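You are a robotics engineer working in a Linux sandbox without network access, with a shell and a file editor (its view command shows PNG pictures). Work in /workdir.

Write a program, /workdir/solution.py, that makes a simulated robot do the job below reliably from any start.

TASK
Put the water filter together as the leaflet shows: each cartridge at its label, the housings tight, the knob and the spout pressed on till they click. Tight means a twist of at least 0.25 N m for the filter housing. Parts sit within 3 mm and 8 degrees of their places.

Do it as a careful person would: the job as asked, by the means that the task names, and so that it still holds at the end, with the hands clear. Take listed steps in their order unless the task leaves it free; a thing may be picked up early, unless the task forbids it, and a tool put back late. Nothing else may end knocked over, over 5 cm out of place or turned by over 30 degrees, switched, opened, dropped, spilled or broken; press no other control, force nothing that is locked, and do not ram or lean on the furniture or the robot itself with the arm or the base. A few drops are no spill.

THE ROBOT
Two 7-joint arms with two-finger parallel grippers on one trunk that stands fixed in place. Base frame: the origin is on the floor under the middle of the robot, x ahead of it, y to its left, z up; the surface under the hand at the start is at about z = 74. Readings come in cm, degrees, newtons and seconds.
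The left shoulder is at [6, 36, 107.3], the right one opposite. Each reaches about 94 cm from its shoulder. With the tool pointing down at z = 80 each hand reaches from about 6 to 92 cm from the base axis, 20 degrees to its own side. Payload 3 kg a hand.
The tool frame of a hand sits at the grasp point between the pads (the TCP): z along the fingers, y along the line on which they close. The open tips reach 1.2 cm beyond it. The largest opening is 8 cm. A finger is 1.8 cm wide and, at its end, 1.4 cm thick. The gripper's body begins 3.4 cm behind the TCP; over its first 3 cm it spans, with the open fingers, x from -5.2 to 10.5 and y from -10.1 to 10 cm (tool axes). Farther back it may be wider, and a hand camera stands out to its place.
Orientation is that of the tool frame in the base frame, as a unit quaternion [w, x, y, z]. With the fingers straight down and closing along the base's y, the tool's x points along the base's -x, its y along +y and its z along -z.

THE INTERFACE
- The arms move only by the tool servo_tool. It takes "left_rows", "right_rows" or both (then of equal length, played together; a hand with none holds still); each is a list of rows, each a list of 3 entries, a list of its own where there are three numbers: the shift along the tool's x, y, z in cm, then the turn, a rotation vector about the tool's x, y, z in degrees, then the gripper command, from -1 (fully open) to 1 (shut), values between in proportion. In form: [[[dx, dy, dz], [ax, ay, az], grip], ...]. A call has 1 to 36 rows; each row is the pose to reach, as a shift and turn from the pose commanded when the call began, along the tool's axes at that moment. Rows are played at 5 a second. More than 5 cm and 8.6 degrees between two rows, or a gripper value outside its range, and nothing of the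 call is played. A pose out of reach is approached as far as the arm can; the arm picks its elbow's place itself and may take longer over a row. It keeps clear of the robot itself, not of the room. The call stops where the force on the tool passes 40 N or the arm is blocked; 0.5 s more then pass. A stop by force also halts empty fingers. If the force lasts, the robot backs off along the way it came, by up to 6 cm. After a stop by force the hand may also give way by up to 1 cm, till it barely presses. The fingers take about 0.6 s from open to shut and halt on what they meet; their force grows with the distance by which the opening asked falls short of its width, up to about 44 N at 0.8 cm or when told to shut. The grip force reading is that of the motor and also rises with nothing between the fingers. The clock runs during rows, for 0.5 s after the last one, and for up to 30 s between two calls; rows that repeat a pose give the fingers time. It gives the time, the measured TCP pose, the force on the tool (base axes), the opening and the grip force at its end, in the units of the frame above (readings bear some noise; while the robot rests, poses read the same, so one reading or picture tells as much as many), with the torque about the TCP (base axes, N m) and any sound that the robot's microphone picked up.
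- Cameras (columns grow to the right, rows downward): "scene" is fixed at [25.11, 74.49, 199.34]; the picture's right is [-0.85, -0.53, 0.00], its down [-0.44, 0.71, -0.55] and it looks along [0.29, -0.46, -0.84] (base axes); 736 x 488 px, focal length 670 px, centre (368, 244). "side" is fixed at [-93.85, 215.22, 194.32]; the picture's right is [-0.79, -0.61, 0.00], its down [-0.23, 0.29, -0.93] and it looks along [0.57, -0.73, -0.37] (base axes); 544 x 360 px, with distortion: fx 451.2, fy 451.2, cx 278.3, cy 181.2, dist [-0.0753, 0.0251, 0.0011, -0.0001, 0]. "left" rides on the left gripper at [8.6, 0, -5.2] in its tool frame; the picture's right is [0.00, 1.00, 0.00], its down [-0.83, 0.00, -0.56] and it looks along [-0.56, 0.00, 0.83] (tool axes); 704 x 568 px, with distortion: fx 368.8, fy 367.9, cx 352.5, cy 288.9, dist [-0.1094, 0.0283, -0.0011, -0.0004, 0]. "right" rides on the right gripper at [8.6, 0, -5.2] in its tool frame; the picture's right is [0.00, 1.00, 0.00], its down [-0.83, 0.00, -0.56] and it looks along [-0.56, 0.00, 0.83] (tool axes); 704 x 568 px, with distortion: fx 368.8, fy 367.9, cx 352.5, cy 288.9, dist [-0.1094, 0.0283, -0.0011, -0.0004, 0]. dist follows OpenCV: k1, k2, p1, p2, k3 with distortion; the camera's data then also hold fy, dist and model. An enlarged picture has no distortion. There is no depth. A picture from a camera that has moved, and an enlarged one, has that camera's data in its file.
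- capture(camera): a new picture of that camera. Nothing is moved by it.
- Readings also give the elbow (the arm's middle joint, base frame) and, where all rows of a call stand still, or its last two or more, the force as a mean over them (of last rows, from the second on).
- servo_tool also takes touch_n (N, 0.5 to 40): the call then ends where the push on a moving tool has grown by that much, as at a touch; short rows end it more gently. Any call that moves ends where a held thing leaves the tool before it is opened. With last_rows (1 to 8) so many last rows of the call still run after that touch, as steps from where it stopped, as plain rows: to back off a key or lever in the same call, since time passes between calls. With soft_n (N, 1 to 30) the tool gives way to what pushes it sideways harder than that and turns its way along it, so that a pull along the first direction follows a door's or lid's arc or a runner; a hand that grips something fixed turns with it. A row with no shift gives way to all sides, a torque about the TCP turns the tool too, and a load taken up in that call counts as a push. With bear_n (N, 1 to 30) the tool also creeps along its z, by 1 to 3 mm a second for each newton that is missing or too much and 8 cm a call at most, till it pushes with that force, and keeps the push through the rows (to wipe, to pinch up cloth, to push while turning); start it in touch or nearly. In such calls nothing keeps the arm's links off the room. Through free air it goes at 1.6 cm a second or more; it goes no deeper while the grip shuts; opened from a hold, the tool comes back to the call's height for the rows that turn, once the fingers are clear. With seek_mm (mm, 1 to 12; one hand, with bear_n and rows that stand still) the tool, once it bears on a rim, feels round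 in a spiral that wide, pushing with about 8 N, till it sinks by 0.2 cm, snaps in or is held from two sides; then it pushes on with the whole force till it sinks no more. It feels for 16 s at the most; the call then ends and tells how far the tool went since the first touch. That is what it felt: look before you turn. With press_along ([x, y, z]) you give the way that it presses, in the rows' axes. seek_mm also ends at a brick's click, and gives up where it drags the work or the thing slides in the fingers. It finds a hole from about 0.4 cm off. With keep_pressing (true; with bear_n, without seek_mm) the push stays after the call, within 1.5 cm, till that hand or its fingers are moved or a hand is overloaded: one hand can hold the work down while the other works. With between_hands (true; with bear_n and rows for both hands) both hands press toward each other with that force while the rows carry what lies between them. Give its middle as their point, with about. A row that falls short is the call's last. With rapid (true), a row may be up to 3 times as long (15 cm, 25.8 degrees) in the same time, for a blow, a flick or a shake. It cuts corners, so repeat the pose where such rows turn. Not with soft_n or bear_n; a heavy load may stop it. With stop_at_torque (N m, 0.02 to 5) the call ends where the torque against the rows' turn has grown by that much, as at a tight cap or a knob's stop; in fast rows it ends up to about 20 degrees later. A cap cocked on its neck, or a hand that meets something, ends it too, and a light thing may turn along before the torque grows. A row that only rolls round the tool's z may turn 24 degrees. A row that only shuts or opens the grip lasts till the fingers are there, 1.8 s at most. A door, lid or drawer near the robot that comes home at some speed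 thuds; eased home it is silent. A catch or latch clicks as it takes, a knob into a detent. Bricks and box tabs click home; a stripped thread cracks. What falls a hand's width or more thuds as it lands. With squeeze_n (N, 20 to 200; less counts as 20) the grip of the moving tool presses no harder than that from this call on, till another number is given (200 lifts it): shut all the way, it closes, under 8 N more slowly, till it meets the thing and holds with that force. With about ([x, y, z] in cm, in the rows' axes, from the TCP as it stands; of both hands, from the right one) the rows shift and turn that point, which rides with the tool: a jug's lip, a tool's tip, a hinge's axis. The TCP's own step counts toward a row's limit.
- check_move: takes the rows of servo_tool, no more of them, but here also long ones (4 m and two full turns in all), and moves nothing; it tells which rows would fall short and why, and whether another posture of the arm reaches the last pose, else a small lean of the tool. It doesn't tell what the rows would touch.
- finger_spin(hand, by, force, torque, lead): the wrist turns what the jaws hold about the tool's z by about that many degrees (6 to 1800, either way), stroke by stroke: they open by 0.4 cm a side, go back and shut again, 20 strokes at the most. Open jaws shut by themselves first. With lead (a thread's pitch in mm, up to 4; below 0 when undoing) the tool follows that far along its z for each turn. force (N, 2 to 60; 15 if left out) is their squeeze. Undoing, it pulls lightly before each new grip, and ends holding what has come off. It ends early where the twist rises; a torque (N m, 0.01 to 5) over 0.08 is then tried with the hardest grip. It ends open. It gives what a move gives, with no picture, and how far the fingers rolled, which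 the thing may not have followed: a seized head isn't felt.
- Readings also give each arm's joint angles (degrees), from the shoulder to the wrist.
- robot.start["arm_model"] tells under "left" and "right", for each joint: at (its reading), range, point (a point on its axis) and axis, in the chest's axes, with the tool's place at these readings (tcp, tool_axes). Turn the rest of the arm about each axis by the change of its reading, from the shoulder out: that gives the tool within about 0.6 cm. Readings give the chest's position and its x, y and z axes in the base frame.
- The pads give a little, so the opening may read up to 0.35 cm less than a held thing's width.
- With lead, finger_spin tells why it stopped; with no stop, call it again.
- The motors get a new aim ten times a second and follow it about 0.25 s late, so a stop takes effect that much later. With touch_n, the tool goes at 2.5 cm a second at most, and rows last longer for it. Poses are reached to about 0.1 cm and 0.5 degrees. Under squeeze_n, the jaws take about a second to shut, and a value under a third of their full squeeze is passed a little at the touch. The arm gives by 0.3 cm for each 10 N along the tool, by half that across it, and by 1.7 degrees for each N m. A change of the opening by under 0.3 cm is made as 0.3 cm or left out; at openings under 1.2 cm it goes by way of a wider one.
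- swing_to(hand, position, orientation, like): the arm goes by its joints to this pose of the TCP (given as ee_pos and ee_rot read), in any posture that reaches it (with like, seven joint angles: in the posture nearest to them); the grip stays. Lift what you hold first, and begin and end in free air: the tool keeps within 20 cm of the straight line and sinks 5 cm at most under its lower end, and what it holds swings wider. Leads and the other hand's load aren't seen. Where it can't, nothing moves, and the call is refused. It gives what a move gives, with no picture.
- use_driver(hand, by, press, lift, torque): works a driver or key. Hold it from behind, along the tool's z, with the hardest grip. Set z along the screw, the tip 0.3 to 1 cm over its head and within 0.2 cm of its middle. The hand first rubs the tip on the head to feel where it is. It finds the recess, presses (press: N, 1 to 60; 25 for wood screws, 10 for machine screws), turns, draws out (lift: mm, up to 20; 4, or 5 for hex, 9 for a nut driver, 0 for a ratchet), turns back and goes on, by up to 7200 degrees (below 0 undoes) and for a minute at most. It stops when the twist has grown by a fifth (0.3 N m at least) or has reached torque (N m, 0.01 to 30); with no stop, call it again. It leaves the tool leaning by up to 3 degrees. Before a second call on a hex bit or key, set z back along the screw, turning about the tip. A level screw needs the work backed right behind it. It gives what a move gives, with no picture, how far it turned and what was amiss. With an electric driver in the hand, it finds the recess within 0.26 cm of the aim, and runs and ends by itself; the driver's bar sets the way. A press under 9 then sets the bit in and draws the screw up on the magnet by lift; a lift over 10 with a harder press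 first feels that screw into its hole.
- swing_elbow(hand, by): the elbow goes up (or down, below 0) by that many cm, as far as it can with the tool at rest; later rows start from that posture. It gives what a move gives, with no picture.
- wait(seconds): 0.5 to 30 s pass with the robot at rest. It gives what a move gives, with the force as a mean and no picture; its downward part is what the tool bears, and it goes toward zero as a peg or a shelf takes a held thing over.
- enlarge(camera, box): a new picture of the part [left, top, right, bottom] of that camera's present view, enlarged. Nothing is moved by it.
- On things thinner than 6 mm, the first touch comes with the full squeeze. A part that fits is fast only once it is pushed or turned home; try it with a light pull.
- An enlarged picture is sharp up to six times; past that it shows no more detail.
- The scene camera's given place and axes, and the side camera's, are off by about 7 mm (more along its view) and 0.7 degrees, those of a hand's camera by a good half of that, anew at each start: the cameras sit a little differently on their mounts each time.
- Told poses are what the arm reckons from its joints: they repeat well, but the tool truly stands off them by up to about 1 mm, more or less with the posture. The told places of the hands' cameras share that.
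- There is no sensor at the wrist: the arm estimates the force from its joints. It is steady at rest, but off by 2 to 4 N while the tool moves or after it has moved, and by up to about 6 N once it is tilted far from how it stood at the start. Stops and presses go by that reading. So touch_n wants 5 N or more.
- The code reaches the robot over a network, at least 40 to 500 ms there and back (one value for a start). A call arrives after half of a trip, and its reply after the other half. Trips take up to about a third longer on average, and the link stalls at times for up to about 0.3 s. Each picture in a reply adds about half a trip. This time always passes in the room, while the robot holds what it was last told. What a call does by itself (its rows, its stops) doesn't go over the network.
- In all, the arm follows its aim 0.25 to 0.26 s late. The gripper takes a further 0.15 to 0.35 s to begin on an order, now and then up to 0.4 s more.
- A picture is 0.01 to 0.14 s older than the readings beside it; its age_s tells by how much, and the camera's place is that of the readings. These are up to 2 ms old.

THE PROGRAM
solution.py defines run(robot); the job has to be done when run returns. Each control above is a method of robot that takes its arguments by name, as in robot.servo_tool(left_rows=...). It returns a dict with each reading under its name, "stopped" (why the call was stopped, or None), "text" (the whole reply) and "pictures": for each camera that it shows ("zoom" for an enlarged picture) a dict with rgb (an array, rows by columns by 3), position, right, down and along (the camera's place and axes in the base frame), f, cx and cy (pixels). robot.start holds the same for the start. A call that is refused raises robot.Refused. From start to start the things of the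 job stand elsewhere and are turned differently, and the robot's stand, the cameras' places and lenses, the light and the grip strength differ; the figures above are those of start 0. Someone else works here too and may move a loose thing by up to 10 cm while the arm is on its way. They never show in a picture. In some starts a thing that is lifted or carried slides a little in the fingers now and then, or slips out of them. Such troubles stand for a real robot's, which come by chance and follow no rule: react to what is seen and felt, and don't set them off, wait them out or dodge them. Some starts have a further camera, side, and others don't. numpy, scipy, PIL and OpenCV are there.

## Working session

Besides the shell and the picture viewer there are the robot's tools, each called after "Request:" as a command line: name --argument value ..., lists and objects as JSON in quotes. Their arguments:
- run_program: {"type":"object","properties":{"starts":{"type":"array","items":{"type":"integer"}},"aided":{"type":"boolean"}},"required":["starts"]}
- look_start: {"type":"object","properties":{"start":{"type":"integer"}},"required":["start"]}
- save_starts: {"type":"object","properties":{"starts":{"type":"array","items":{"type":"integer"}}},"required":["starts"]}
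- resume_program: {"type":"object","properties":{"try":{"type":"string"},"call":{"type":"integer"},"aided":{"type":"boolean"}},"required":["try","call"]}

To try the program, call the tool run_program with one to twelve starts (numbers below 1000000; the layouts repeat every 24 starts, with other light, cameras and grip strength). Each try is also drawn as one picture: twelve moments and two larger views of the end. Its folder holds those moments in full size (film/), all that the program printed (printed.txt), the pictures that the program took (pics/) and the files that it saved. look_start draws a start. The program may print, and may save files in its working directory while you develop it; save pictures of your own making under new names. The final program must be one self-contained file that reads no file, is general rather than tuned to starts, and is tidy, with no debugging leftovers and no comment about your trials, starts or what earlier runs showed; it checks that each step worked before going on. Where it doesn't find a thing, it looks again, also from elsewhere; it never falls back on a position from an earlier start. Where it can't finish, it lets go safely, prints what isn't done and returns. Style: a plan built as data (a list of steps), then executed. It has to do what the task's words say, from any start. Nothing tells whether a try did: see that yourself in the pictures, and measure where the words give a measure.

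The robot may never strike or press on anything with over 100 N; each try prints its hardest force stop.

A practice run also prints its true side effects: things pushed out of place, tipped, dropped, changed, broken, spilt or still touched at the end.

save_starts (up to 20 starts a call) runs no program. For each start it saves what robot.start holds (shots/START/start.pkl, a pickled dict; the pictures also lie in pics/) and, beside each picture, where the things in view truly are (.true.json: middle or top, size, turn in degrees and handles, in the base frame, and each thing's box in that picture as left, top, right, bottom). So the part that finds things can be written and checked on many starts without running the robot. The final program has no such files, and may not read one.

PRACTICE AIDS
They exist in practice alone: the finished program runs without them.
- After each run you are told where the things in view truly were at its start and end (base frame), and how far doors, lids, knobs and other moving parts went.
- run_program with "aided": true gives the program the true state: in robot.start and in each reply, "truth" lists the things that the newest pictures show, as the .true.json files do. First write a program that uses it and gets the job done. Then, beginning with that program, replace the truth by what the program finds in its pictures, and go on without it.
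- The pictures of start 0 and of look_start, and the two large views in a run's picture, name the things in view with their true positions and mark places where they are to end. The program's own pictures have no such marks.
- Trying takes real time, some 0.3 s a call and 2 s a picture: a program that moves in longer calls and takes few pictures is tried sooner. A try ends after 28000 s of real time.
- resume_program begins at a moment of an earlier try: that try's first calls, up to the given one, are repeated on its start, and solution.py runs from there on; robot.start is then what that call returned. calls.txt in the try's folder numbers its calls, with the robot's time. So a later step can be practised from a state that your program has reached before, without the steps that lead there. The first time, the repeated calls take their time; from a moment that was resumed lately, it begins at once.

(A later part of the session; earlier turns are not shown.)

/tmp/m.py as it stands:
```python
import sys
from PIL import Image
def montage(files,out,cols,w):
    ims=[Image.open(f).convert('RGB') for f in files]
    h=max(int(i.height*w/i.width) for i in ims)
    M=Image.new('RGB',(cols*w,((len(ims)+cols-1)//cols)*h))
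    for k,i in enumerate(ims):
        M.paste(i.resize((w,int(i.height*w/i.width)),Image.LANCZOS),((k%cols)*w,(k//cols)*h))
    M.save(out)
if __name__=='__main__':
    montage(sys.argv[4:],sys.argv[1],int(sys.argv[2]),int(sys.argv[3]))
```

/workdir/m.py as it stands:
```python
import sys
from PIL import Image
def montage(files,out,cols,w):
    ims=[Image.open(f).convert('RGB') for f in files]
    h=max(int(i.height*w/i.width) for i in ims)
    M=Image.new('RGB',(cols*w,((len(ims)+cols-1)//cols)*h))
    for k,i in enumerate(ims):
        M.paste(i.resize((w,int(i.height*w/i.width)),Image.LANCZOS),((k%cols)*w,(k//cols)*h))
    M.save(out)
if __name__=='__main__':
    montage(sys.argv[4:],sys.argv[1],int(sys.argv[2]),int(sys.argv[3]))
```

Request:
run_program --starts '[24,25,26,27,28,29,30,31,32,33,34,35]' --aided true

```text
start 24: the program ran to its end; ended at 1396 s after 794 calls; force stops 0; side effects: none; picture: runs/028_start24/film.png
truly, at the start (base frame, cm): filter base middle [68.6, 4.6, 77.1], turned -84.0 degrees; housing seal middle [63.3, 45.0, 76.3], turned -95.0 degrees; sediment cartridge middle [75.9, 37.1, 79.9], turned -57.0 degrees; housing seal middle [62.6, 36.5, 76.3], turned -95.0 degrees; carbon cartridge middle [74.8, 26.6, 79.9], turned -159.0 degrees; housing seal middle [61.8, 28.0, 76.3], turned -95.0 degrees; mineral cartridge middle [75.9, 45.8, 79.9], turned -137.0 degrees; spout collar middle [80.6, -36.5, 74.7], turned -17.0 degrees; filter housing middle [72.4, -19.3, 80.8], turned -89.0 degrees; filter housing middle [73.3, -30.5, 78.1], turned 82.0 degrees; filter housing middle [71.5, -52.4, 76.9], turned 101.0 degrees; flow knob middle [59.6, -27.7, 76.3], turned 2.0 degrees; swivel spout middle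 [61.5, -35.9, 83.2], turned -89.0 degrees; cartridge board middle [67.5, 36.1, 75.2], turned -95.0 degrees; housing board middle [67.1, -28.3, 76.3], turned -89.0 degrees
truly, at the end (base frame, cm): filter base middle [68.4, 4.7, 77.1], turned -86.0 degrees; housing seal middle [67.5, 16.6, 77.7], turned -68.0 degrees; sediment cartridge middle [67.6, 16.6, 82.2], turned -8.0 degrees; housing seal middle [68.2, 8.1, 77.7], turned -70.0 degrees; carbon cartridge middle [68.1, 8.2, 82.2], turned -155.0 degrees; housing seal middle [68.7, -0.2, 77.7], turned -67.0 degrees; mineral cartridge middle [68.7, -0.3, 82.2], turned -37.0 degrees; spout collar middle [66.3, -8.0, 78.2], turned -103.0 degrees; filter housing middle [68.1, 8.2, 83.5], turned 63.0 degrees; filter housing middle [67.6, 16.7, 83.5], turned -159.0 degrees; filter housing middle [68.7, -0.3, 83.5], turned -8.0 degrees; flow knob middle [72.7, -7.6, 78.6], turned 136.0 degrees; swivel spout middle [62.8, -8.1, 85.6], turned -89.0 degrees
cartridge at label 3: the left hand was stopped on its way: stopped in row 11 (left hand): the held thing left the tool; the commanded pose is now the measured one
cartridge at label 3: the left hand was stopped on its way: stopped in row 1 (left hand): the held thing left the tool; the commanded pose is now the measured one

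start 25: the program ran to its end; ended at 2457 s after 1437 calls; force stops 1, the hardest at 40 N; side effects: filter spout is still touched; picture: runs/028_start25/film.png
truly, at the start (base frame, cm): filter base middle [74.2, -1.0, 77.1], turned -86.0 degrees; housing seal middle [74.1, 39.1, 76.3], turned -97.0 degrees; sediment cartridge middle [86.4, 27.8, 79.9], turned 14.0 degrees; housing seal middle [73.1, 30.6, 76.3], turned -97.0 degrees; carbon cartridge middle [86.2, 18.5, 79.9], turned -153.0 degrees; housing seal middle [72.1, 22.2, 76.3], turned -97.0 degrees; mineral cartridge middle [80.8, 32.8, 79.9], turned 2.0 degrees; spout collar middle [65.3, -29.2, 75.5], turned 66.0 degrees; filter housing middle [75.0, -25.1, 78.0], turned 179.0 degrees; filter housing middle [92.2, -35.7, 76.9], turned -31.0 degrees; filter housing middle [77.7, -47.6, 77.7], turned -158.0 degrees; flow knob middle [68.4, -24.1, 76.3], turned 27.0 degrees; swivel spout middle [68.5, -40.1, 83.2], turned -99.0 degrees; cartridge board middle [78.1, 30.0, 75.2], turned -97.0 degrees; housing board middle [75.5, -33.6, 76.3], turned -99.0 degrees
truly, at the end (base frame, cm): filter base middle [72.7, -1.0, 77.1], turned -93.0 degrees; housing seal middle [72.6, -5.9, 77.7], turned -68.0 degrees; sediment cartridge middle [73.3, 11.0, 82.2], turned 26.0 degrees; housing seal middle [73.4, 11.0, 77.7], turned -82.0 degrees; carbon cartridge middle [72.9, 2.5, 82.2], turned -125.0 degrees; housing seal middle [73.0, 2.6, 77.7], turned -108.0 degrees; mineral cartridge middle [72.5, -6.0, 82.2], turned -5.0 degrees; spout collar middle [69.4, -13.3, 78.2], turned 30.0 degrees; filter housing middle [72.9, 2.5, 83.5], turned 154.0 degrees; filter housing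 middle [72.5, -6.0, 83.5], turned -45.0 degrees; filter housing middle [73.3, 11.0, 83.5], turned 63.0 degrees; flow knob middle [75.7, -13.6, 78.6], turned -28.0 degrees; swivel spout middle [37.0, -36.5, 102.0], turned 91.0 degrees
seal round neck 1: the left hand was stopped on its way: stopped in row 8 (left hand): the held thing left the tool; the commanded pose is now the measured one
seal round neck 1: the seal slipped out of the fingers
cartridge at label 3: the mineral cartridge does not go on
housing tight on neck 1: the base is not where it was
housing tight on neck 3: the housing is not seen in the fingers
spout clicked into the socket: the spout is not where it was
spout clicked into the socket: the spout is not where it was
spout clicked into the socket: the spout is not where it was
spout clicked into the socket: the spout is not where it was
spout clicked into the socket: the spout is not where it was
spout clicked into the socket: the spout is not where it was
spout clicked into the socket: the spout is not where it was
spout clicked into the socket: the spout does not go on
Not done: spout clicked into the socket

start 26: the program ran to its end; ended at 1460 s after 794 calls; force stops 0; side effects: none; picture: runs/028_start26/film.png
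truly, at the start (base frame, cm): filter base middle [67.9, -11.0, 77.1], turned -81.0 degrees; housing seal middle [62.4, 28.5, 76.3], turned -90.0 degrees; sediment cartridge middle [80.9, 25.1, 78.7], turned 147.0 degrees; housing seal middle [62.4, 20.0, 76.3], turned -90.0 degrees; carbon cartridge middle [83.5, 18.8, 75.9], turned 90.0 degrees; housing seal middle [62.4, 11.5, 76.3], turned -90.0 degrees; mineral cartridge middle [67.8, 35.7, 78.7], turned -54.0 degrees; spout collar middle [74.4, -55.6, 75.9], turned -26.0 degrees; filter housing middle [73.7, -35.4, 80.8], turned -91.0 degrees; filter housing middle [73.6, -44.2, 80.8], turned -91.0 degrees; filter housing middle [83.0, -49.5, 77.5], turned 0.0 degrees; flow knob middle [55.1, -33.4, 75.1], turned 24.0 degrees; swivel spout middle [62.2, -51.6, 83.2], turned -91.0 degrees; cartridge board middle [67.4, 20.0, 75.2], turned -90.0 degrees; housing board middle [68.1, -44.2, 76.3], turned -91.0 degrees
truly, at the end (base frame, cm): filter base middle [67.8, -11.0, 77.1], turned -83.0 degrees; housing seal middle [66.2, 0.9, 77.7], turned -58.0 degrees; sediment cartridge middle [66.2, 0.9, 82.2], turned 154.0 degrees; housing seal middle [67.3, -7.6, 77.7], turned -75.0 degrees; carbon cartridge middle [67.3, -7.5, 82.2], turned 26.0 degrees; housing seal middle [68.4, -15.9, 77.7], turned -84.0 degrees; mineral cartridge middle [68.5, -16.0, 82.2], turned -99.0 degrees; spout collar middle [66.6, -23.8, 78.2], turned -116.0 degrees; filter housing middle [66.2, 0.9, 83.5], turned 68.0 degrees; filter housing middle [67.3, -7.6, 83.5], turned 87.0 degrees; filter housing middle [68.4, -16.0, 83.5], turned -66.0 degrees; flow knob middle [73.0, -23.0, 78.6], turned 16.0 degrees; swivel spout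 middle [63.1, -24.2, 85.6], turned -83.0 degrees
seal round neck 2: the seal is not where it was
cartridge at label 2: the left hand was stopped on its way: stopped in row 9 (left hand): the held thing left the tool; the commanded pose is now the measured one

start 27: the program ran to its end; ended at 812 s after 502 calls; force stops 1, the hardest at 40 N; side effects: none; picture: runs/028_start27/film.png
truly, at the start (base frame, cm): filter base middle [65.7, 0.0, 77.1], turned -90.0 degrees; housing seal middle [61.0, 40.3, 76.3], turned -96.0 degrees; sediment cartridge middle [80.2, 33.3, 78.7], turned 113.0 degrees; housing seal middle [60.0, 31.8, 76.3], turned -96.0 degrees; carbon cartridge middle [66.9, 26.0, 79.9], turned -1.0 degrees; housing seal middle [59.1, 23.4, 76.3], turned -96.0 degrees; mineral cartridge middle [69.5, 40.1, 79.9], turned 70.0 degrees; spout collar middle [54.2, -6.5, 74.7], turned 49.0 degrees; filter housing middle [73.9, -23.8, 77.9], turned -168.0 degrees; filter housing middle [82.0, -38.8, 77.4], turned -61.0 degrees; filter housing middle [74.0, -50.8, 76.9], turned 14.0 degrees; flow knob middle [63.1, -22.9, 76.3], turned -117.0 degrees; swivel spout middle [61.6, -40.5, 83.2], turned -90.0 degrees; housing board middle [67.4, -33.0, 76.3], turned -90.0 degrees; cartridge board middle [65.0, 31.3, 75.2], turned -96.0 degrees
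truly, at the end (base frame, cm): filter base middle [65.6, 0.0, 77.1], turned -90.0 degrees; housing seal middle [65.6, 12.0, 77.7], turned -37.0 degrees; sediment cartridge middle [65.6, 12.0, 82.2], turned 112.0 degrees; housing seal middle [65.6, 3.6, 77.7], turned -96.0 degrees; carbon cartridge middle [65.6, 3.5, 82.2], turned -24.0 degrees; housing seal middle [65.5, -4.9, 77.7], turned -112.0 degrees; mineral cartridge middle [65.6, -4.9, 82.2], turned 70.0 degrees; spout collar middle [54.2, -6.5, 74.7], turned 49.0 degrees; filter housing middle [65.6, 12.0, 83.5], turned 54.0 degrees; filter housing middle [45.0, 4.0, 79.6], turned -94.0 degrees; filter housing middle [74.0, -50.8, 76.9], turned 14.0 degrees; flow knob middle [63.1, -22.9, 76.3], turned -117.0 degrees; swivel spout middle [61.6, -40.5, 83.2], turned -90.0 degrees; housing board middle [67.4, -33.0, 76.3], turned -90.0 degrees; cartridge board middle [65.0, 31.3, 75.2], turned -96.0 degrees
housing tight on neck 2: the right hand can't be drawn back
housing tight on neck 2: the right hand can't be drawn back
housing tight on neck 2: the right hand can't be drawn back
housing tight on neck 2: the right hand can't be drawn back
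housing tight on neck 2: the right hand can't be drawn back
housing tight on neck 2: the right hand can't be drawn back
housing tight on neck 2: the right hand can't be drawn back
housing tight on neck 2: the right hand can't be drawn back
Not done: housing tight on neck 2; housing tight on neck 3; knob clicked on its stem; collar over the socket; spout clicked into the socket

start 28: the program ran to its end; ended at 1799 s after 1057 calls; force stops 0; side effects: none; picture: runs/028_start28/film.png
truly, at the start (base frame, cm): filter base middle [66.6, -1.2, 77.1], turned -85.0 degrees; housing seal middle [62.4, 38.5, 76.3], turned -90.0 degrees; sediment cartridge middle [70.6, 25.5, 79.9], turned 79.0 degrees; housing seal middle [62.4, 30.0, 76.3], turned -90.0 degrees; carbon cartridge middle [82.6, 21.8, 75.9], turned 88.0 degrees; housing seal middle [62.4, 21.5, 76.3], turned -90.0 degrees; mineral cartridge middle [81.6, 30.1, 78.7], turned -140.0 degrees; spout collar middle [52.5, -39.3, 74.7], turned 9.0 degrees; filter housing middle [69.1, -23.9, 78.1], turned 16.0 degrees; filter housing middle [73.6, -32.3, 80.8], turned -88.0 degrees; filter housing middle [75.2, -40.2, 78.0], turned -4.0 degrees; flow knob middle [55.4, -24.2, 75.1], turned -2.0 degrees; swivel spout middle [62.5, -40.0, 83.2], turned -88.0 degrees; cartridge board middle [67.4, 30.0, 75.2], turned -90.0 degrees; housing board middle [68.1, -32.4, 76.3], turned -88.0 degrees; water filter leaflet middle [90.8, -2.3, 87.3], turned -92.0 degrees
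truly, at the end (base frame, cm): filter base middle [66.4, -1.2, 77.1], turned -87.0 degrees; housing seal middle [65.7, 10.9, 77.7], turned -65.0 degrees; sediment cartridge middle [65.7, 10.8, 82.2], turned 82.0 degrees; housing seal middle [66.2, 2.3, 77.7], turned -110.0 degrees; carbon cartridge middle [66.2, 2.4, 82.2], turned 128.0 degrees; housing seal middle [66.7, -6.1, 77.7], turned -103.0 degrees; mineral cartridge middle [66.7, -6.1, 82.2], turned -136.0 degrees; spout collar middle [64.3, -13.7, 78.2], turned 34.0 degrees; filter housing middle [66.2, 2.3, 83.5], turned 21.0 degrees; filter housing middle [65.8, 10.8, 83.5], turned 87.0 degrees; filter housing middle [66.7, -6.1, 83.5], turned 61.0 degrees; flow knob middle [70.6, -13.5, 78.6], turned -22.0 degrees; swivel spout middle [61.6, -35.2, 75.8], turned -112.0 degrees
seal round neck 3: the seal is not where it was
spout clicked into the socket: the right hand was stopped on its way: stopped in row 4 (right hand): the held thing left the tool; the commanded pose is now the measured one
spout clicked into the socket: no part for it can be taken
spout clicked into the socket: no part for it can be taken
spout clicked into the socket: no part for it can be taken
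spout clicked into the socket: no part for it can be taken
spout clicked into the socket: no part for it can be taken
spout clicked into the socket: no part for it can be taken
spout clicked into the socket: no part for it can be taken
Not done: spout clicked into the socket

start 29: the program ran to its end; ended at 1862 s after 976 calls; force stops 0; side effects: none; picture: runs/028_start29/film.png
truly, at the start (base frame, cm): filter base middle [64.7, -11.1, 77.1], turned -88.0 degrees; housing seal middle [61.6, 31.0, 76.3], turned -85.0 degrees; sediment cartridge middle [82.1, 20.1, 78.7], turned -163.0 degrees; housing seal middle [62.3, 22.5, 76.3], turned -85.0 degrees; carbon cartridge middle [75.6, 13.2, 79.9], turned 69.0 degrees; housing seal middle [63.0, 14.1, 76.3], turned -85.0 degrees; mineral cartridge middle [70.3, 41.9, 75.9], turned -176.0 degrees; spout collar middle [54.5, -35.9, 74.7], turned 39.0 degrees; filter housing middle [72.9, -34.2, 80.8], turned -90.0 degrees; filter housing middle [82.2, -38.9, 76.8], turned 15.0 degrees; filter housing middle [80.6, -48.1, 77.5], turned 67.0 degrees; flow knob middle [63.6, -28.5, 75.4], turned 2.0 degrees; swivel spout middle [61.6, -50.5, 83.2], turned -90.0 degrees; cartridge board middle [67.3, 22.9, 75.2], turned -85.0 degrees; housing board middle [67.4, -43.0, 76.3], turned -90.0 degrees; water filter leaflet middle [90.4, -11.5, 87.3], turned -90.0 degrees
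truly, at the end (base frame, cm): filter base middle [64.5, -11.2, 77.1], turned -91.0 degrees; housing seal middle [64.7, 0.7, 77.7], turned -63.0 degrees; sediment cartridge middle [64.6, 0.7, 82.2], turned -164.0 degrees; housing seal middle [64.5, -7.7, 77.7], turned -87.0 degrees; carbon cartridge middle [64.5, -7.7, 82.2], turned 84.0 degrees; housing seal middle [64.5, -16.1, 77.7], turned -86.0 degrees; mineral cartridge middle [64.5, -16.2, 82.2], turned 4.0 degrees; spout collar middle [54.5, -35.9, 74.7], turned 39.0 degrees; filter housing middle [64.6, 0.8, 83.5], turned 79.0 degrees; filter housing middle [64.5, -7.7, 83.5], turned 109.0 degrees; filter housing middle [64.4, -16.2, 83.5], turned 151.0 degrees; flow knob middle [63.6, -28.5, 75.4], turned 2.0 degrees; swivel spout middle [61.6, -50.5, 83.2], turned -90.0 degrees
seal round neck 1: the seal is not where it was
knob clicked on its stem: no part for it can be taken
knob clicked on its stem: no part for it can be taken
knob clicked on its stem: no part for it can be taken
knob clicked on its stem: no part for it can be taken
knob clicked on its stem: no part for it can be taken
knob clicked on its stem: no part for it can be taken
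knob clicked on its stem: no part for it can be taken
Not done: knob clicked on its stem; collar over the socket; spout clicked into the socket

start 30: the program ran to its end; ended at 1360 s after 684 calls; force stops 0; side effects: none; picture: runs/028_start30/film.png
truly, at the start (base frame, cm): filter base middle [68.0, 0.0, 77.1], turned -94.0 degrees; housing seal middle [62.7, 41.3, 76.3], turned -97.0 degrees; sediment cartridge middle [70.1, 34.1, 79.9], turned -176.0 degrees; housing seal middle [61.6, 32.8, 76.3], turned -97.0 degrees; carbon cartridge middle [73.9, 22.2, 79.9], turned -130.0 degrees; housing seal middle [60.6, 24.4, 76.3], turned -97.0 degrees; mineral cartridge middle [77.3, 48.6, 75.9], turned 173.0 degrees; spout collar middle [56.3, -17.8, 74.7], turned -23.0 degrees; filter housing middle [73.4, -25.0, 80.8], turned -88.0 degrees; filter housing middle [73.7, -33.8, 80.8], turned -88.0 degrees; filter housing middle [68.9, -49.2, 76.9], turned 178.0 degrees; flow knob middle [54.5, -24.3, 75.1], turned -83.0 degrees; swivel spout middle [62.6, -41.6, 83.2], turned -88.0 degrees; housing board middle [68.2, -33.9, 76.3], turned -88.0 degrees; cartridge board middle [66.6, 32.2, 75.2], turned -97.0 degrees
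truly, at the end (base frame, cm): filter base middle [67.8, 0.1, 77.1], turned -94.0 degrees; housing seal middle [68.6, 12.0, 77.7], turned -64.0 degrees; sediment cartridge middle [68.5, 12.0, 82.2], turned -165.0 degrees; housing seal middle [67.9, 3.5, 77.7], turned -100.0 degrees; carbon cartridge middle [67.9, 3.6, 82.2], turned -150.0 degrees; housing seal middle [67.5, -4.9, 77.7], turned -108.0 degrees; mineral cartridge middle [67.4, -4.9, 82.2], turned 45.0 degrees; spout collar middle [64.1, -12.1, 78.2], turned 4.0 degrees; filter housing middle [68.6, 12.1, 83.5], turned 78.0 degrees; filter housing middle [68.0, 3.6, 83.5], turned 19.0 degrees; filter housing middle [67.4, -4.9, 83.5], turned 58.0 degrees; flow knob middle [70.5, -12.6, 78.6], turned -101.0 degrees; swivel spout middle [60.6, -11.8, 85.6], turned -95.0 degrees
housing tight on neck 1: the housing is not where it was

start 31: the program ran to its end; ended at 1550 s after 781 calls; force stops 1, the hardest at 40 N; side effects: none; picture: runs/028_start31/film.png
truly, at the start (base frame, cm): filter base middle [68.6, -0.6, 77.1], turned -85.0 degrees; housing seal middle [61.6, 38.0, 76.3], turned -90.0 degrees; sediment cartridge middle [82.8, 34.1, 78.7], turned 51.0 degrees; housing seal middle [61.7, 29.5, 76.3], turned -90.0 degrees; carbon cartridge middle [81.3, 23.5, 78.7], turned 3.0 degrees; housing seal middle [61.7, 21.0, 76.3], turned -90.0 degrees; mineral cartridge middle [74.3, 49.8, 75.9], turned 179.0 degrees; spout collar middle [55.1, -24.6, 74.7], turned 140.0 degrees; filter housing middle [74.8, -23.9, 78.0], turned 125.0 degrees; filter housing middle [71.7, -34.5, 78.1], turned -128.0 degrees; filter housing middle [80.3, -41.8, 77.6], turned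 76.0 degrees; flow knob middle [60.8, -23.5, 76.3], turned -172.0 degrees; swivel spout middle [61.6, -40.5, 83.2], turned -90.0 degrees; housing board middle [67.4, -33.0, 76.3], turned -90.0 degrees; cartridge board middle [66.7, 29.6, 75.2], turned -90.0 degrees
truly, at the end (base frame, cm): filter base middle [68.3, -0.5, 77.1], turned -88.0 degrees; housing seal middle [67.9, 11.5, 77.7], turned -57.0 degrees; sediment cartridge middle [67.9, 11.4, 82.2], turned 23.0 degrees; housing seal middle [68.2, 2.9, 77.7], turned -111.0 degrees; carbon cartridge middle [68.1, 3.0, 82.2], turned 34.0 degrees; housing seal middle [68.4, -5.5, 77.7], turned -91.0 degrees; mineral cartridge middle [68.5, -5.5, 82.2], turned -55.0 degrees; spout collar middle [65.9, -13.0, 78.2], turned 164.0 degrees; filter housing middle [67.9, 11.5, 83.5], turned 136.0 degrees; filter housing middle [68.4, -5.5, 83.5], turned 69.0 degrees; filter housing middle [68.2, 3.0, 83.5], turned -95.0 degrees; flow knob middle [72.3, -12.9, 78.6], turned 154.0 degrees; swivel spout middle [62.4, -13.2, 85.6], turned -88.0 degrees
seal round neck 2: the hand was stopped on its way with the seal

start 32: the program ran to its end; ended at 1906 s after 1151 calls; force stops 0; side effects: none; picture: runs/028_start32/film.png
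truly, at the start (base frame, cm): filter base middle [65.1, 4.7, 77.1], turned -96.0 degrees; housing seal middle [62.4, 43.5, 76.3], turned -90.0 degrees; sediment cartridge middle [74.9, 38.4, 79.9], turned 106.0 degrees; housing seal middle [62.4, 35.0, 76.3], turned -90.0 degrees; carbon cartridge middle [73.7, 28.1, 79.9], turned 125.0 degrees; housing seal middle [62.4, 26.5, 76.3], turned -90.0 degrees; mineral cartridge middle [81.3, 40.1, 78.7], turned -64.0 degrees; spout collar middle [52.6, -9.9, 74.7], turned 1.0 degrees; filter housing middle [75.5, -19.3, 78.0], turned 148.0 degrees; filter housing middle [72.9, -28.0, 80.8], turned -90.0 degrees; filter housing middle [81.5, -40.9, 76.9], turned 69.0 degrees; flow knob middle [64.7, -22.2, 76.3], turned -155.0 degrees; swivel spout middle [61.6, -35.5, 83.2], turned -90.0 degrees; housing board middle [67.4, -28.0, 76.3], turned -90.0 degrees; cartridge board middle [67.4, 35.0, 75.2], turned -90.0 degrees
truly, at the end (base frame, cm): filter base middle [64.8, 4.7, 77.1], turned -97.0 degrees; housing seal middle [66.4, 16.5, 77.7], turned -68.0 degrees; sediment cartridge middle [66.3, 16.6, 82.2], turned 70.0 degrees; housing seal middle [65.2, 8.1, 77.7], turned -75.0 degrees; carbon cartridge middle [65.2, 8.2, 82.2], turned 117.0 degrees; housing seal middle [64.2, -0.1, 77.7], turned -97.0 degrees; mineral cartridge middle [64.2, -0.2, 82.2], turned -71.0 degrees; spout collar middle [60.4, -7.4, 78.2], turned 8.0 degrees; filter housing middle [64.2, -0.2, 83.5], turned 47.0 degrees; filter housing middle [65.3, 8.2, 83.5], turned 74.0 degrees; filter housing middle [66.4, 16.6, 83.5], turned 124.0 degrees; flow knob middle [66.8, -8.1, 78.6], turned 168.0 degrees; swivel spout middle [61.6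, -35.5, 83.2], turned -90.0 degrees
housing tight on neck 1: the right hand was stopped on its way: stopped in row 4 (right hand): the arm was blocked (forearm on something outside); the commanded pose is now the measured one
housing tight on neck 1: the right hand was stopped on its way: stopped in row 5 (right hand): the arm was blocked (forearm on something outside); the commanded pose is now the measured one
housing tight on neck 1: the right hand was stopped on its way: stopped in row 6 (right hand): the arm was blocked (forearm on something outside); the commanded pose is now the measured one
housing tight on neck 1: the right hand was stopped on its way: stopped in row 18 (right hand): the arm was blocked (forearm on something outside); the commanded pose is now the measured one
collar over the socket: the collar does not sit at its place
collar over the socket: no part for it can be taken
collar over the socket: no part for it can be taken
collar over the socket: no part for it can be taken
collar over the socket: no part for it can be taken
collar over the socket: no part for it can be taken
collar over the socket: no part for it can be taken
collar over the socket: no part for it can be taken
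Not done: collar over the socket; spout clicked into the socket

start 33: the program ran to its end; ended at 1622 s after 831 calls; force stops 0; side effects: none; picture: runs/028_start33/film.png
truly, at the start (base frame, cm): filter base middle [72.2, -6.0, 77.1], turned -89.0 degrees; housing seal middle [66.9, 33.9, 76.3], turned -94.0 degrees; sediment cartridge middle [78.9, 23.6, 79.9], turned 133.0 degrees; housing seal middle [66.4, 25.4, 76.3], turned -94.0 degrees; carbon cartridge middle [86.4, 22.3, 78.7], turned -64.0 degrees; housing seal middle [65.8, 17.0, 76.3], turned -94.0 degrees; mineral cartridge middle [79.2, 31.8, 79.9], turned 144.0 degrees; spout collar middle [61.8, -26.0, 75.4], turned -82.0 degrees; filter housing middle [75.9, -27.9, 78.1], turned 19.0 degrees; filter housing middle [87.2, -37.1, 76.9], turned -110.0 degrees; filter housing middle [82.5, -47.4, 78.0], turned 3.0 degrees; flow knob middle [68.8, -29.3, 76.3], turned 75.0 degrees; swivel spout middle [66.6, -45.5, 83.2], turned -90.0 degrees; cartridge board middle [71.4, 25.1, 75.2], turned -94.0 degrees; water filter leaflet middle [95.9, -3.7, 87.3], turned -91.0 degrees
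truly, at the end (base frame, cm): filter base middle [72.0, -6.2, 77.1], turned -93.0 degrees; housing seal middle [72.7, 5.8, 77.7], turned -118.0 degrees; sediment cartridge middle [72.7, 5.8, 82.2], turned 85.0 degrees; housing seal middle [72.3, -2.6, 77.7], turned -91.0 degrees; carbon cartridge middle [72.2, -2.7, 82.2], turned -22.0 degrees; housing seal middle [71.8, -11.1, 77.7], turned -96.0 degrees; mineral cartridge middle [71.8, -11.1, 82.2], turned 96.0 degrees; spout collar middle [68.5, -18.4, 78.2], turned -98.0 degrees; filter housing middle [72.7, 5.8, 83.5], turned 173.0 degrees; filter housing middle [71.7, -11.2, 83.5], turned -70.0 degrees; filter housing middle [72.2, -2.7, 83.5], turned 136.0 degrees; flow knob middle [74.9, -18.9, 78.6], turned 95.0 degrees; swivel spout middle [65.0, -18.3, 85.6], turned -94.0 degrees
seal round neck 1: the seal is not where it was
housing tight on neck 2: the housing is not seen in the fingers

start 34: the program ran to its end; ended at 1289 s after 706 calls; force stops 0; side effects: none; picture: runs/028_start34/film.png
truly, at the start (base frame, cm): filter base middle [63.4, -11.7, 77.1], turned -90.0 degrees; housing seal middle [61.5, 30.2, 76.3], turned -94.0 degrees; sediment cartridge middle [78.7, 25.3, 78.7], turned 53.0 degrees; housing seal middle [60.9, 21.7, 76.3], turned -94.0 degrees; carbon cartridge middle [77.6, 14.3, 78.7], turned 145.0 degrees; housing seal middle [60.3, 13.2, 76.3], turned -94.0 degrees; mineral cartridge middle [82.4, 34.3, 75.9], turned 108.0 degrees; spout collar middle [71.7, -60.7, 74.7], turned 57.0 degrees; filter housing middle [72.3, -33.6, 80.8], turned -90.0 degrees; filter housing middle [72.3, -42.4, 80.8], turned -90.0 degrees; filter housing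 middle [80.7, -45.7, 77.5], turned -41.0 degrees; flow knob middle [53.5, -31.5, 75.1], turned 105.0 degrees; swivel spout middle [61.0, -50.0, 83.2], turned -90.0 degrees; cartridge board middle [65.9, 21.3, 75.2], turned -94.0 degrees; housing board middle [66.8, -42.4, 76.3], turned -90.0 degrees; water filter leaflet middle [91.8, -11.2, 87.3], turned -90.0 degrees
truly, at the end (base frame, cm): filter base middle [63.3, -11.7, 77.1], turned -93.0 degrees; housing seal middle [63.8, 0.3, 77.7], turned -117.0 degrees; sediment cartridge middle [63.8, 0.2, 82.2], turned 21.0 degrees; housing seal middle [63.4, -8.2, 77.7], turned -96.0 degrees; carbon cartridge middle [63.4, -8.2, 82.2], turned 159.0 degrees; housing seal middle [63.2, -16.7, 77.7], turned -104.0 degrees; mineral cartridge middle [63.1, -16.7, 82.2], turned -156.0 degrees; spout collar middle [60.0, -24.0, 78.2], turned -32.0 degrees; filter housing middle [63.8, 0.3, 83.5], turned 101.0 degrees; filter housing middle [63.5, -8.2, 83.5], turned 78.0 degrees; filter housing middle [63.1, -16.7, 83.5], turned -70.0 degrees; flow knob middle [66.4, -24.3, 78.6], turned 73.0 degrees; swivel spout middle [56.5, -23.8, 85.6], turned -95.0 degrees
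collar over the socket: the collar slipped out of the fingers

start 35: the program ran to its end; ended at 1529 s after 812 calls; force stops 0; side effects: none; picture: runs/028_start35/film.png
truly, at the start (base frame, cm): filter base middle [69.2, -0.8, 77.1], turned -85.0 degrees; housing seal middle [61.5, 40.3, 76.3], turned -89.0 degrees; sediment cartridge middle [83.7, 29.3, 75.9], turned 87.0 degrees; housing seal middle [61.7, 31.8, 76.3], turned -89.0 degrees; carbon cartridge middle [75.0, 22.5, 79.9], turned 47.0 degrees; housing seal middle [61.9, 23.3, 76.3], turned -89.0 degrees; mineral cartridge middle [69.1, 43.3, 79.9], turned -5.0 degrees; spout collar middle [53.6, -17.4, 74.7], turned 150.0 degrees; filter housing middle [73.3, -26.0, 78.1], turned -82.0 degrees; filter housing middle [90.6, -32.6, 76.9], turned -153.0 degrees; filter housing middle [72.1, -49.5, 77.5], turned -91.0 degrees; flow knob middle [57.6, -34.0, 76.3], turned 20.0 degrees; swivel spout middle [61.6, -40.5, 83.2], turned -90.0 degrees; cartridge board middle [66.7, 31.9, 75.2], turned -89.0 degrees; housing board middle [67.4, -33.0, 76.3], turned -90.0 degrees; water filter leaflet middle [89.5, -3.4, 87.3], turned -89.0 degrees
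truly, at the end (base frame, cm): filter base middle [68.9, -1.0, 77.1], turned -86.0 degrees; housing seal middle [68.1, 11.0, 77.7], turned -112.0 degrees; sediment cartridge middle [68.1, 10.9, 82.2], turned 129.0 degrees; housing seal middle [68.6, 2.5, 77.7], turned -83.0 degrees; carbon cartridge middle [68.7, 2.5, 82.2], turned 52.0 degrees; housing seal middle [69.2, -5.9, 77.7], turned -57.0 degrees; mineral cartridge middle [69.3, -5.9, 82.2], turned 1.0 degrees; spout collar middle [67.0, -13.7, 78.2], turned 176.0 degrees; filter housing middle [68.0, 11.0, 83.5], turned 67.0 degrees; filter housing middle [69.2, -6.0, 83.5], turned -172.0 degrees; filter housing middle [68.6, 2.5, 83.5], turned -90.0 degrees; flow knob middle [73.4, -13.2, 78.6], turned 129.0 degrees; swivel spout middle [63.5, -13.9, 85.6], turned -86.0 degrees
housing tight on neck 1: the housing is not where it was
```

```bash
cd /workdir
cp -r src src_028; tail -qn1 runs/028_start*/log.txt | awk '{printf "%s/%s/%s ", $1,$5,$7}'; echo; grep -n '!!!' runs/028_start27/log.txt | head -2; grep -B22 -A14 -m1 '!!!' runs/028_start27/log.txt | cut -c1-330
```

```text
1396/4476/157 2457/6505/250 1460/4591/174 812/2516/105 1798/5261/183 1862/5308/249 1360/4333/121 1550/4781/142 1906/5484/247 1622/4969/150 1289/4195/125 1529/4693/143 
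217:  800 c486  !!! housing tight on neck 2: the right hand can't be drawn back
220:  801 c488  !!! housing tight on neck 2: the right hand can't be drawn back
  736 c443       swing_elbow right [  2.  28.  23. 118. -17.  37. -20.] 
  740 c445       swing_elbow right [ 26.  32.  20. 121. -21.  30. -28.] 
  740 c446    fit see_held housing [446] share 0.54 moved [ 0.08  0.01 -0.15] [-0.    4.85 -0.  ] at [45.03  3.9  80.08] TRUE d [-0.03  0.    0.42] tilt 97 yaw 30.0 
  743 c448       servo r {'touch_n': 6} [45.06  5.7  76.49] F [0.5, 0.7, 2.7] w 5.5 gf 39.9 
  746 c450    move set_down right housing [45.07  4.07 76.9 ] cost 3.3 pick[tw 90 lean 40] put[tw 74 lean 50] [45.    4.   84.22] 3.6s
  759 c457    track housing [45.06  3.92 76.85] tilt 90 TRUE d [-0.06 -0.02  0.05] tilt 89 yaw -3.0 0.5s
  759 c457    move set_down right housing [45.06  3.92 76.85] cost 3.3 pick[tw 89 lean 39] put[tw 74 lean 50] [45.    4.   84.22] 2.2s
  765 c460       swing_elbow right [ 37.  35.  17. 102. -28.  70. -21.] 
  766 c462    fit confirm housing [462] share 0.73 moved [0.02 0.01 0.  ] [ 0.   -0.   -0.28] at [45.09  3.92 76.85] TRUE d [-0.09 -0.02  0.05] tilt 89 yaw -3.0 
  769 c463       servo r {'touch_n': 9} [45.1   8.55 78.27] F [0.2, -1.4, 0.3] w 7.18 gf 0.1 
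  771 c464       servo r {'touch_n': 7} [45.15  8.52 76.9 ] F [0.5, 0.7, 0.0] w 7.18 gf 0.1 
  775 c468       servo r {'squeeze_n': 40} [45.1   8.5  76.79] F [-0.5, 2.5, -0.4] w 5.66 gf 39.6 
  776 c469       wait r {'seconds': 0.5} [45.1   8.5  76.79] F [-0.6, 2.4, -0.4] w 5.66 gf 39.6 
  781 c473       swing_elbow right [ 35.  32.  17. 110. -28.  54. -16.] 
  783 c475       swing_elbow right [ 27.  25.  20. 124. -24.  29. -17.] 
  786 c477       swing_elbow right [ 14.  24.  32. 138.  15.  -2. -52.] 
  790 c479       swing_elbow right [ -6.  37.  37. 141. -39. -30. -16.] 
  790 c480    fit see_held housing [480] share 0.62 moved [-0.01 -0.02  0.09] [ 0.   -0.09 -0.  ] at [45.1   4.01 82.6 ] TRUE d [ 0.   -0.01  0.  ] tilt 1 yaw -94.0 
  793 c482       servo r {'touch_n': 6} [44.98  3.95 84.26] F [0.2, -1.5, 3.3] w 5.66 gf 39.6 stopped in row 7 (right hand): the force on the tool changed by as much as was asked; the 
  796 c484    move fit 2 left housing [45.    3.95 79.62] cost 0.0 pick[tw 0 lean 0] put[tw 0 lean 0] [65.61  3.58 88.9 ] 0.4s
  800 c486       servo r {} [42.12 -7.8  95.32] F [0.0, 1.9, -0.5] w 6.86 gf 0.1 stopped in row 7 (right hand): the arm was blocked (forearm on something outside); the com
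  800 c486    travel failed: the right hand was stopped on its way: stopped in row 7 (right hand): the arm was blocked (forearm on something outside); the commanded pose is now the measured one
  800 c486  !!! housing tight on neck 2: the right hand can't be drawn back
  801 c488       servo r {} [41.69 -8.57 95.71] F [-0.1, 0.6, 0.1] w 6.86 gf 0.0 stopped in row 3 (right hand): the force on the tool passed its limit at 40 N (the reading
  801 c488    travel failed: the right hand was stopped on its way: stopped in row 3 (right hand): the force on the tool passed its limit at 40 N (the readings are from after the stop); the commanded pose is now the measured one
  801 c488  !!! housing tight on neck 2: the right hand can't be drawn back
  802 c490       servo r {} [41.67 -8.56 95.71] F [-0.4, 1.3, 0.6] w 6.86 gf 0.1 stopped in row 2 (right hand): the arm was blocked (forearm on something outside); the com
  802 c490    travel failed: the right hand was stopped on its way: stopped in row 2 (right hand): the arm was blocked (forearm on something outside); the commanded pose is now the measured one
  802 c490  !!! housing tight on neck 2: the right hand can't be drawn back
  803 c492       servo r {} [41.64 -8.53 95.74] F [0.4, 0.8, 1.1] w 6.86 gf 0.1 stopped in row 3 (right hand): the arm was blocked (forearm on something outside); the com
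  803 c492    travel failed: the right hand was stopped on its way: stopped in row 3 (right hand): the arm was blocked (forearm on something outside); the commanded pose is now the measured one
  803 c492  !!! housing tight on neck 2: the right hand can't be drawn back
  804 c494       servo r {} [41.63 -8.53 95.74] F [1.1, 0.5, 1.0] w 6.86 gf 0.1 stopped in row 3 (right hand): the arm was blocked (forearm on something outside); the com
  804 c494    travel failed: the right hand was stopped on its way: stopped in row 3 (right hand): the arm was blocked (forearm on something outside); the commanded pose is now the measured one
  804 c494  !!! housing tight on neck 2: the right hand can't be drawn back
  806 c496       servo r {} [41.49 -8.53 95.75] F [0.2, -0.6, 0.8] w 6.86 gf 0.1 stopped in row 3 (right hand): the arm was blocked; the commanded pose is now the measured
  806 c496    travel failed: the right hand was stopped on its way: stopped in row 3 (right hand): the arm was blocked; the commanded pose is now the measured one
```

```bash
cd /workdir; ls runs/028_start27/film; grep -B12 -A3 'forearm on' runs/028_start32/log.txt | grep -E "swing_elbow|forearm on|move " | grep -v "!!!\|travel failed" | cut -c1-170 | head -40; python3 m.py v/a.png 2 800 $(ls runs/028_start27/film/* | tail -2)
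```

```text
00_0s.png
01_24s.png
02_60s.png
03_84s.png
04_151s.png
05_189s.png
06_264s.png
07_329s.png
08_455s.png
09_564s.png
10_762s.png
11_812s.png
  669 c389    move set_down right housing [ 81.38 -40.77  76.85] cost 8.4 pick[tw 71 lean 21] put[tw -30 lean 70] [42.65 -0.38 81.39] 5.8s
  684 c395    move set_down right housing [ 81.33 -40.77  76.85] cost 8.4 pick[tw 71 lean 21] put[tw -30 lean 70] [42.65 -0.38 81.39] 2.8s
  694 c398       servo r {} [ 80.06 -41.37  84.32] F [0.0, 0.8, 1.6] w 7.2 gf 0.1 stopped in row 4 (right hand): the arm was blocked (forearm on something outside); the c
  701 c403       swing_elbow right [-18. -48.  12. 158.  10.  70. -14.] 
  729 c427       swing_elbow right [-6. 15. 42. 94. -5. 82. 37.] 
  743 c440       swing_elbow right [ 0. 32. 12. 73. -3. 92. 11.] 
  746 c444    move set_down right housing [ 81.41 -40.79  76.85] cost 8.4 pick[tw 70 lean 21] put[tw -30 lean 70] [42.65 -0.38 81.39] 4.6s
  770 c450    move set_down right housing [ 81.34 -40.81  76.85] cost 8.4 pick[tw 71 lean 21] put[tw -30 lean 70] [42.65 -0.38 81.39] 2.5s
  776 c452       servo r {} [ 80.65 -42.46  86.53] F [0.0, -0.1, 0.8] w 7.2 gf 0.0 stopped in row 5 (right hand): the arm was blocked (forearm on something outside); the 
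  778 c454       servo r {} [ 80.58 -42.47  87.24] F [0.0, 0.1, -0.1] w 8.0 gf 0.1 stopped in row 3 (right hand): the arm was blocked (forearm on something outside); the 
  784 c457       swing_elbow right [-22. -49.  15. 158.  12.  70. -16.] 
  812 c481       swing_elbow right [13. 12. 20. 94.  1. 82. 32.] 
  828 c497    move set_down right housing [ 81.38 -40.78  76.85] cost 8.4 pick[tw 71 lean 21] put[tw -30 lean 70] [42.65 -0.38 81.39] 5.2s
  853 c503    move set_down right housing [ 81.43 -40.84  76.85] cost 8.4 pick[tw 71 lean 21] put[tw -30 lean 70] [42.65 -0.38 81.39] 2.5s
  860 c505       servo r {} [ 80.5  -42.17  85.58] F [-1.6, 0.2, 1.7] w 7.2 gf 0.0 stopped in row 6 (right hand): the arm was blocked (forearm on something outside); the 
  868 c510       swing_elbow right [-20. -48.  14. 158.  11.  70. -14.] 
  895 c534       swing_elbow right [-8. 16. 44. 94. -6. 83. 37.] 
  909 c547       swing_elbow right [-3. 32. 16. 74. -5. 91. 13.] 
  912 c551    move set_down right housing [ 81.39 -40.78  76.85] cost 8.4 pick[tw 71 lean 21] put[tw -30 lean 70] [42.65 -0.38 81.39] 5.7s
  937 c557    move set_down right housing [ 81.31 -40.8   76.85] cost 8.4 pick[tw 71 lean 21] put[tw -30 lean 70] [42.65 -0.38 81.39] 2.9s
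  948 c559       servo r {} [ 80.47 -40.42  85.52] F [-1.3, -1.1, 0.3] w 7.2 gf 0.1 stopped in row 18 (right hand): the arm was blocked (forearm on something outside); th
  955 c564       swing_elbow right [-17. -48.  12. 158.   9.  70. -13.] 
  983 c588       swing_elbow right [-5. 15. 41. 94. -5. 83. 36.] 
  997 c601       swing_elbow right [ 3. 31.  8. 73. -1. 92. 11.] 
```

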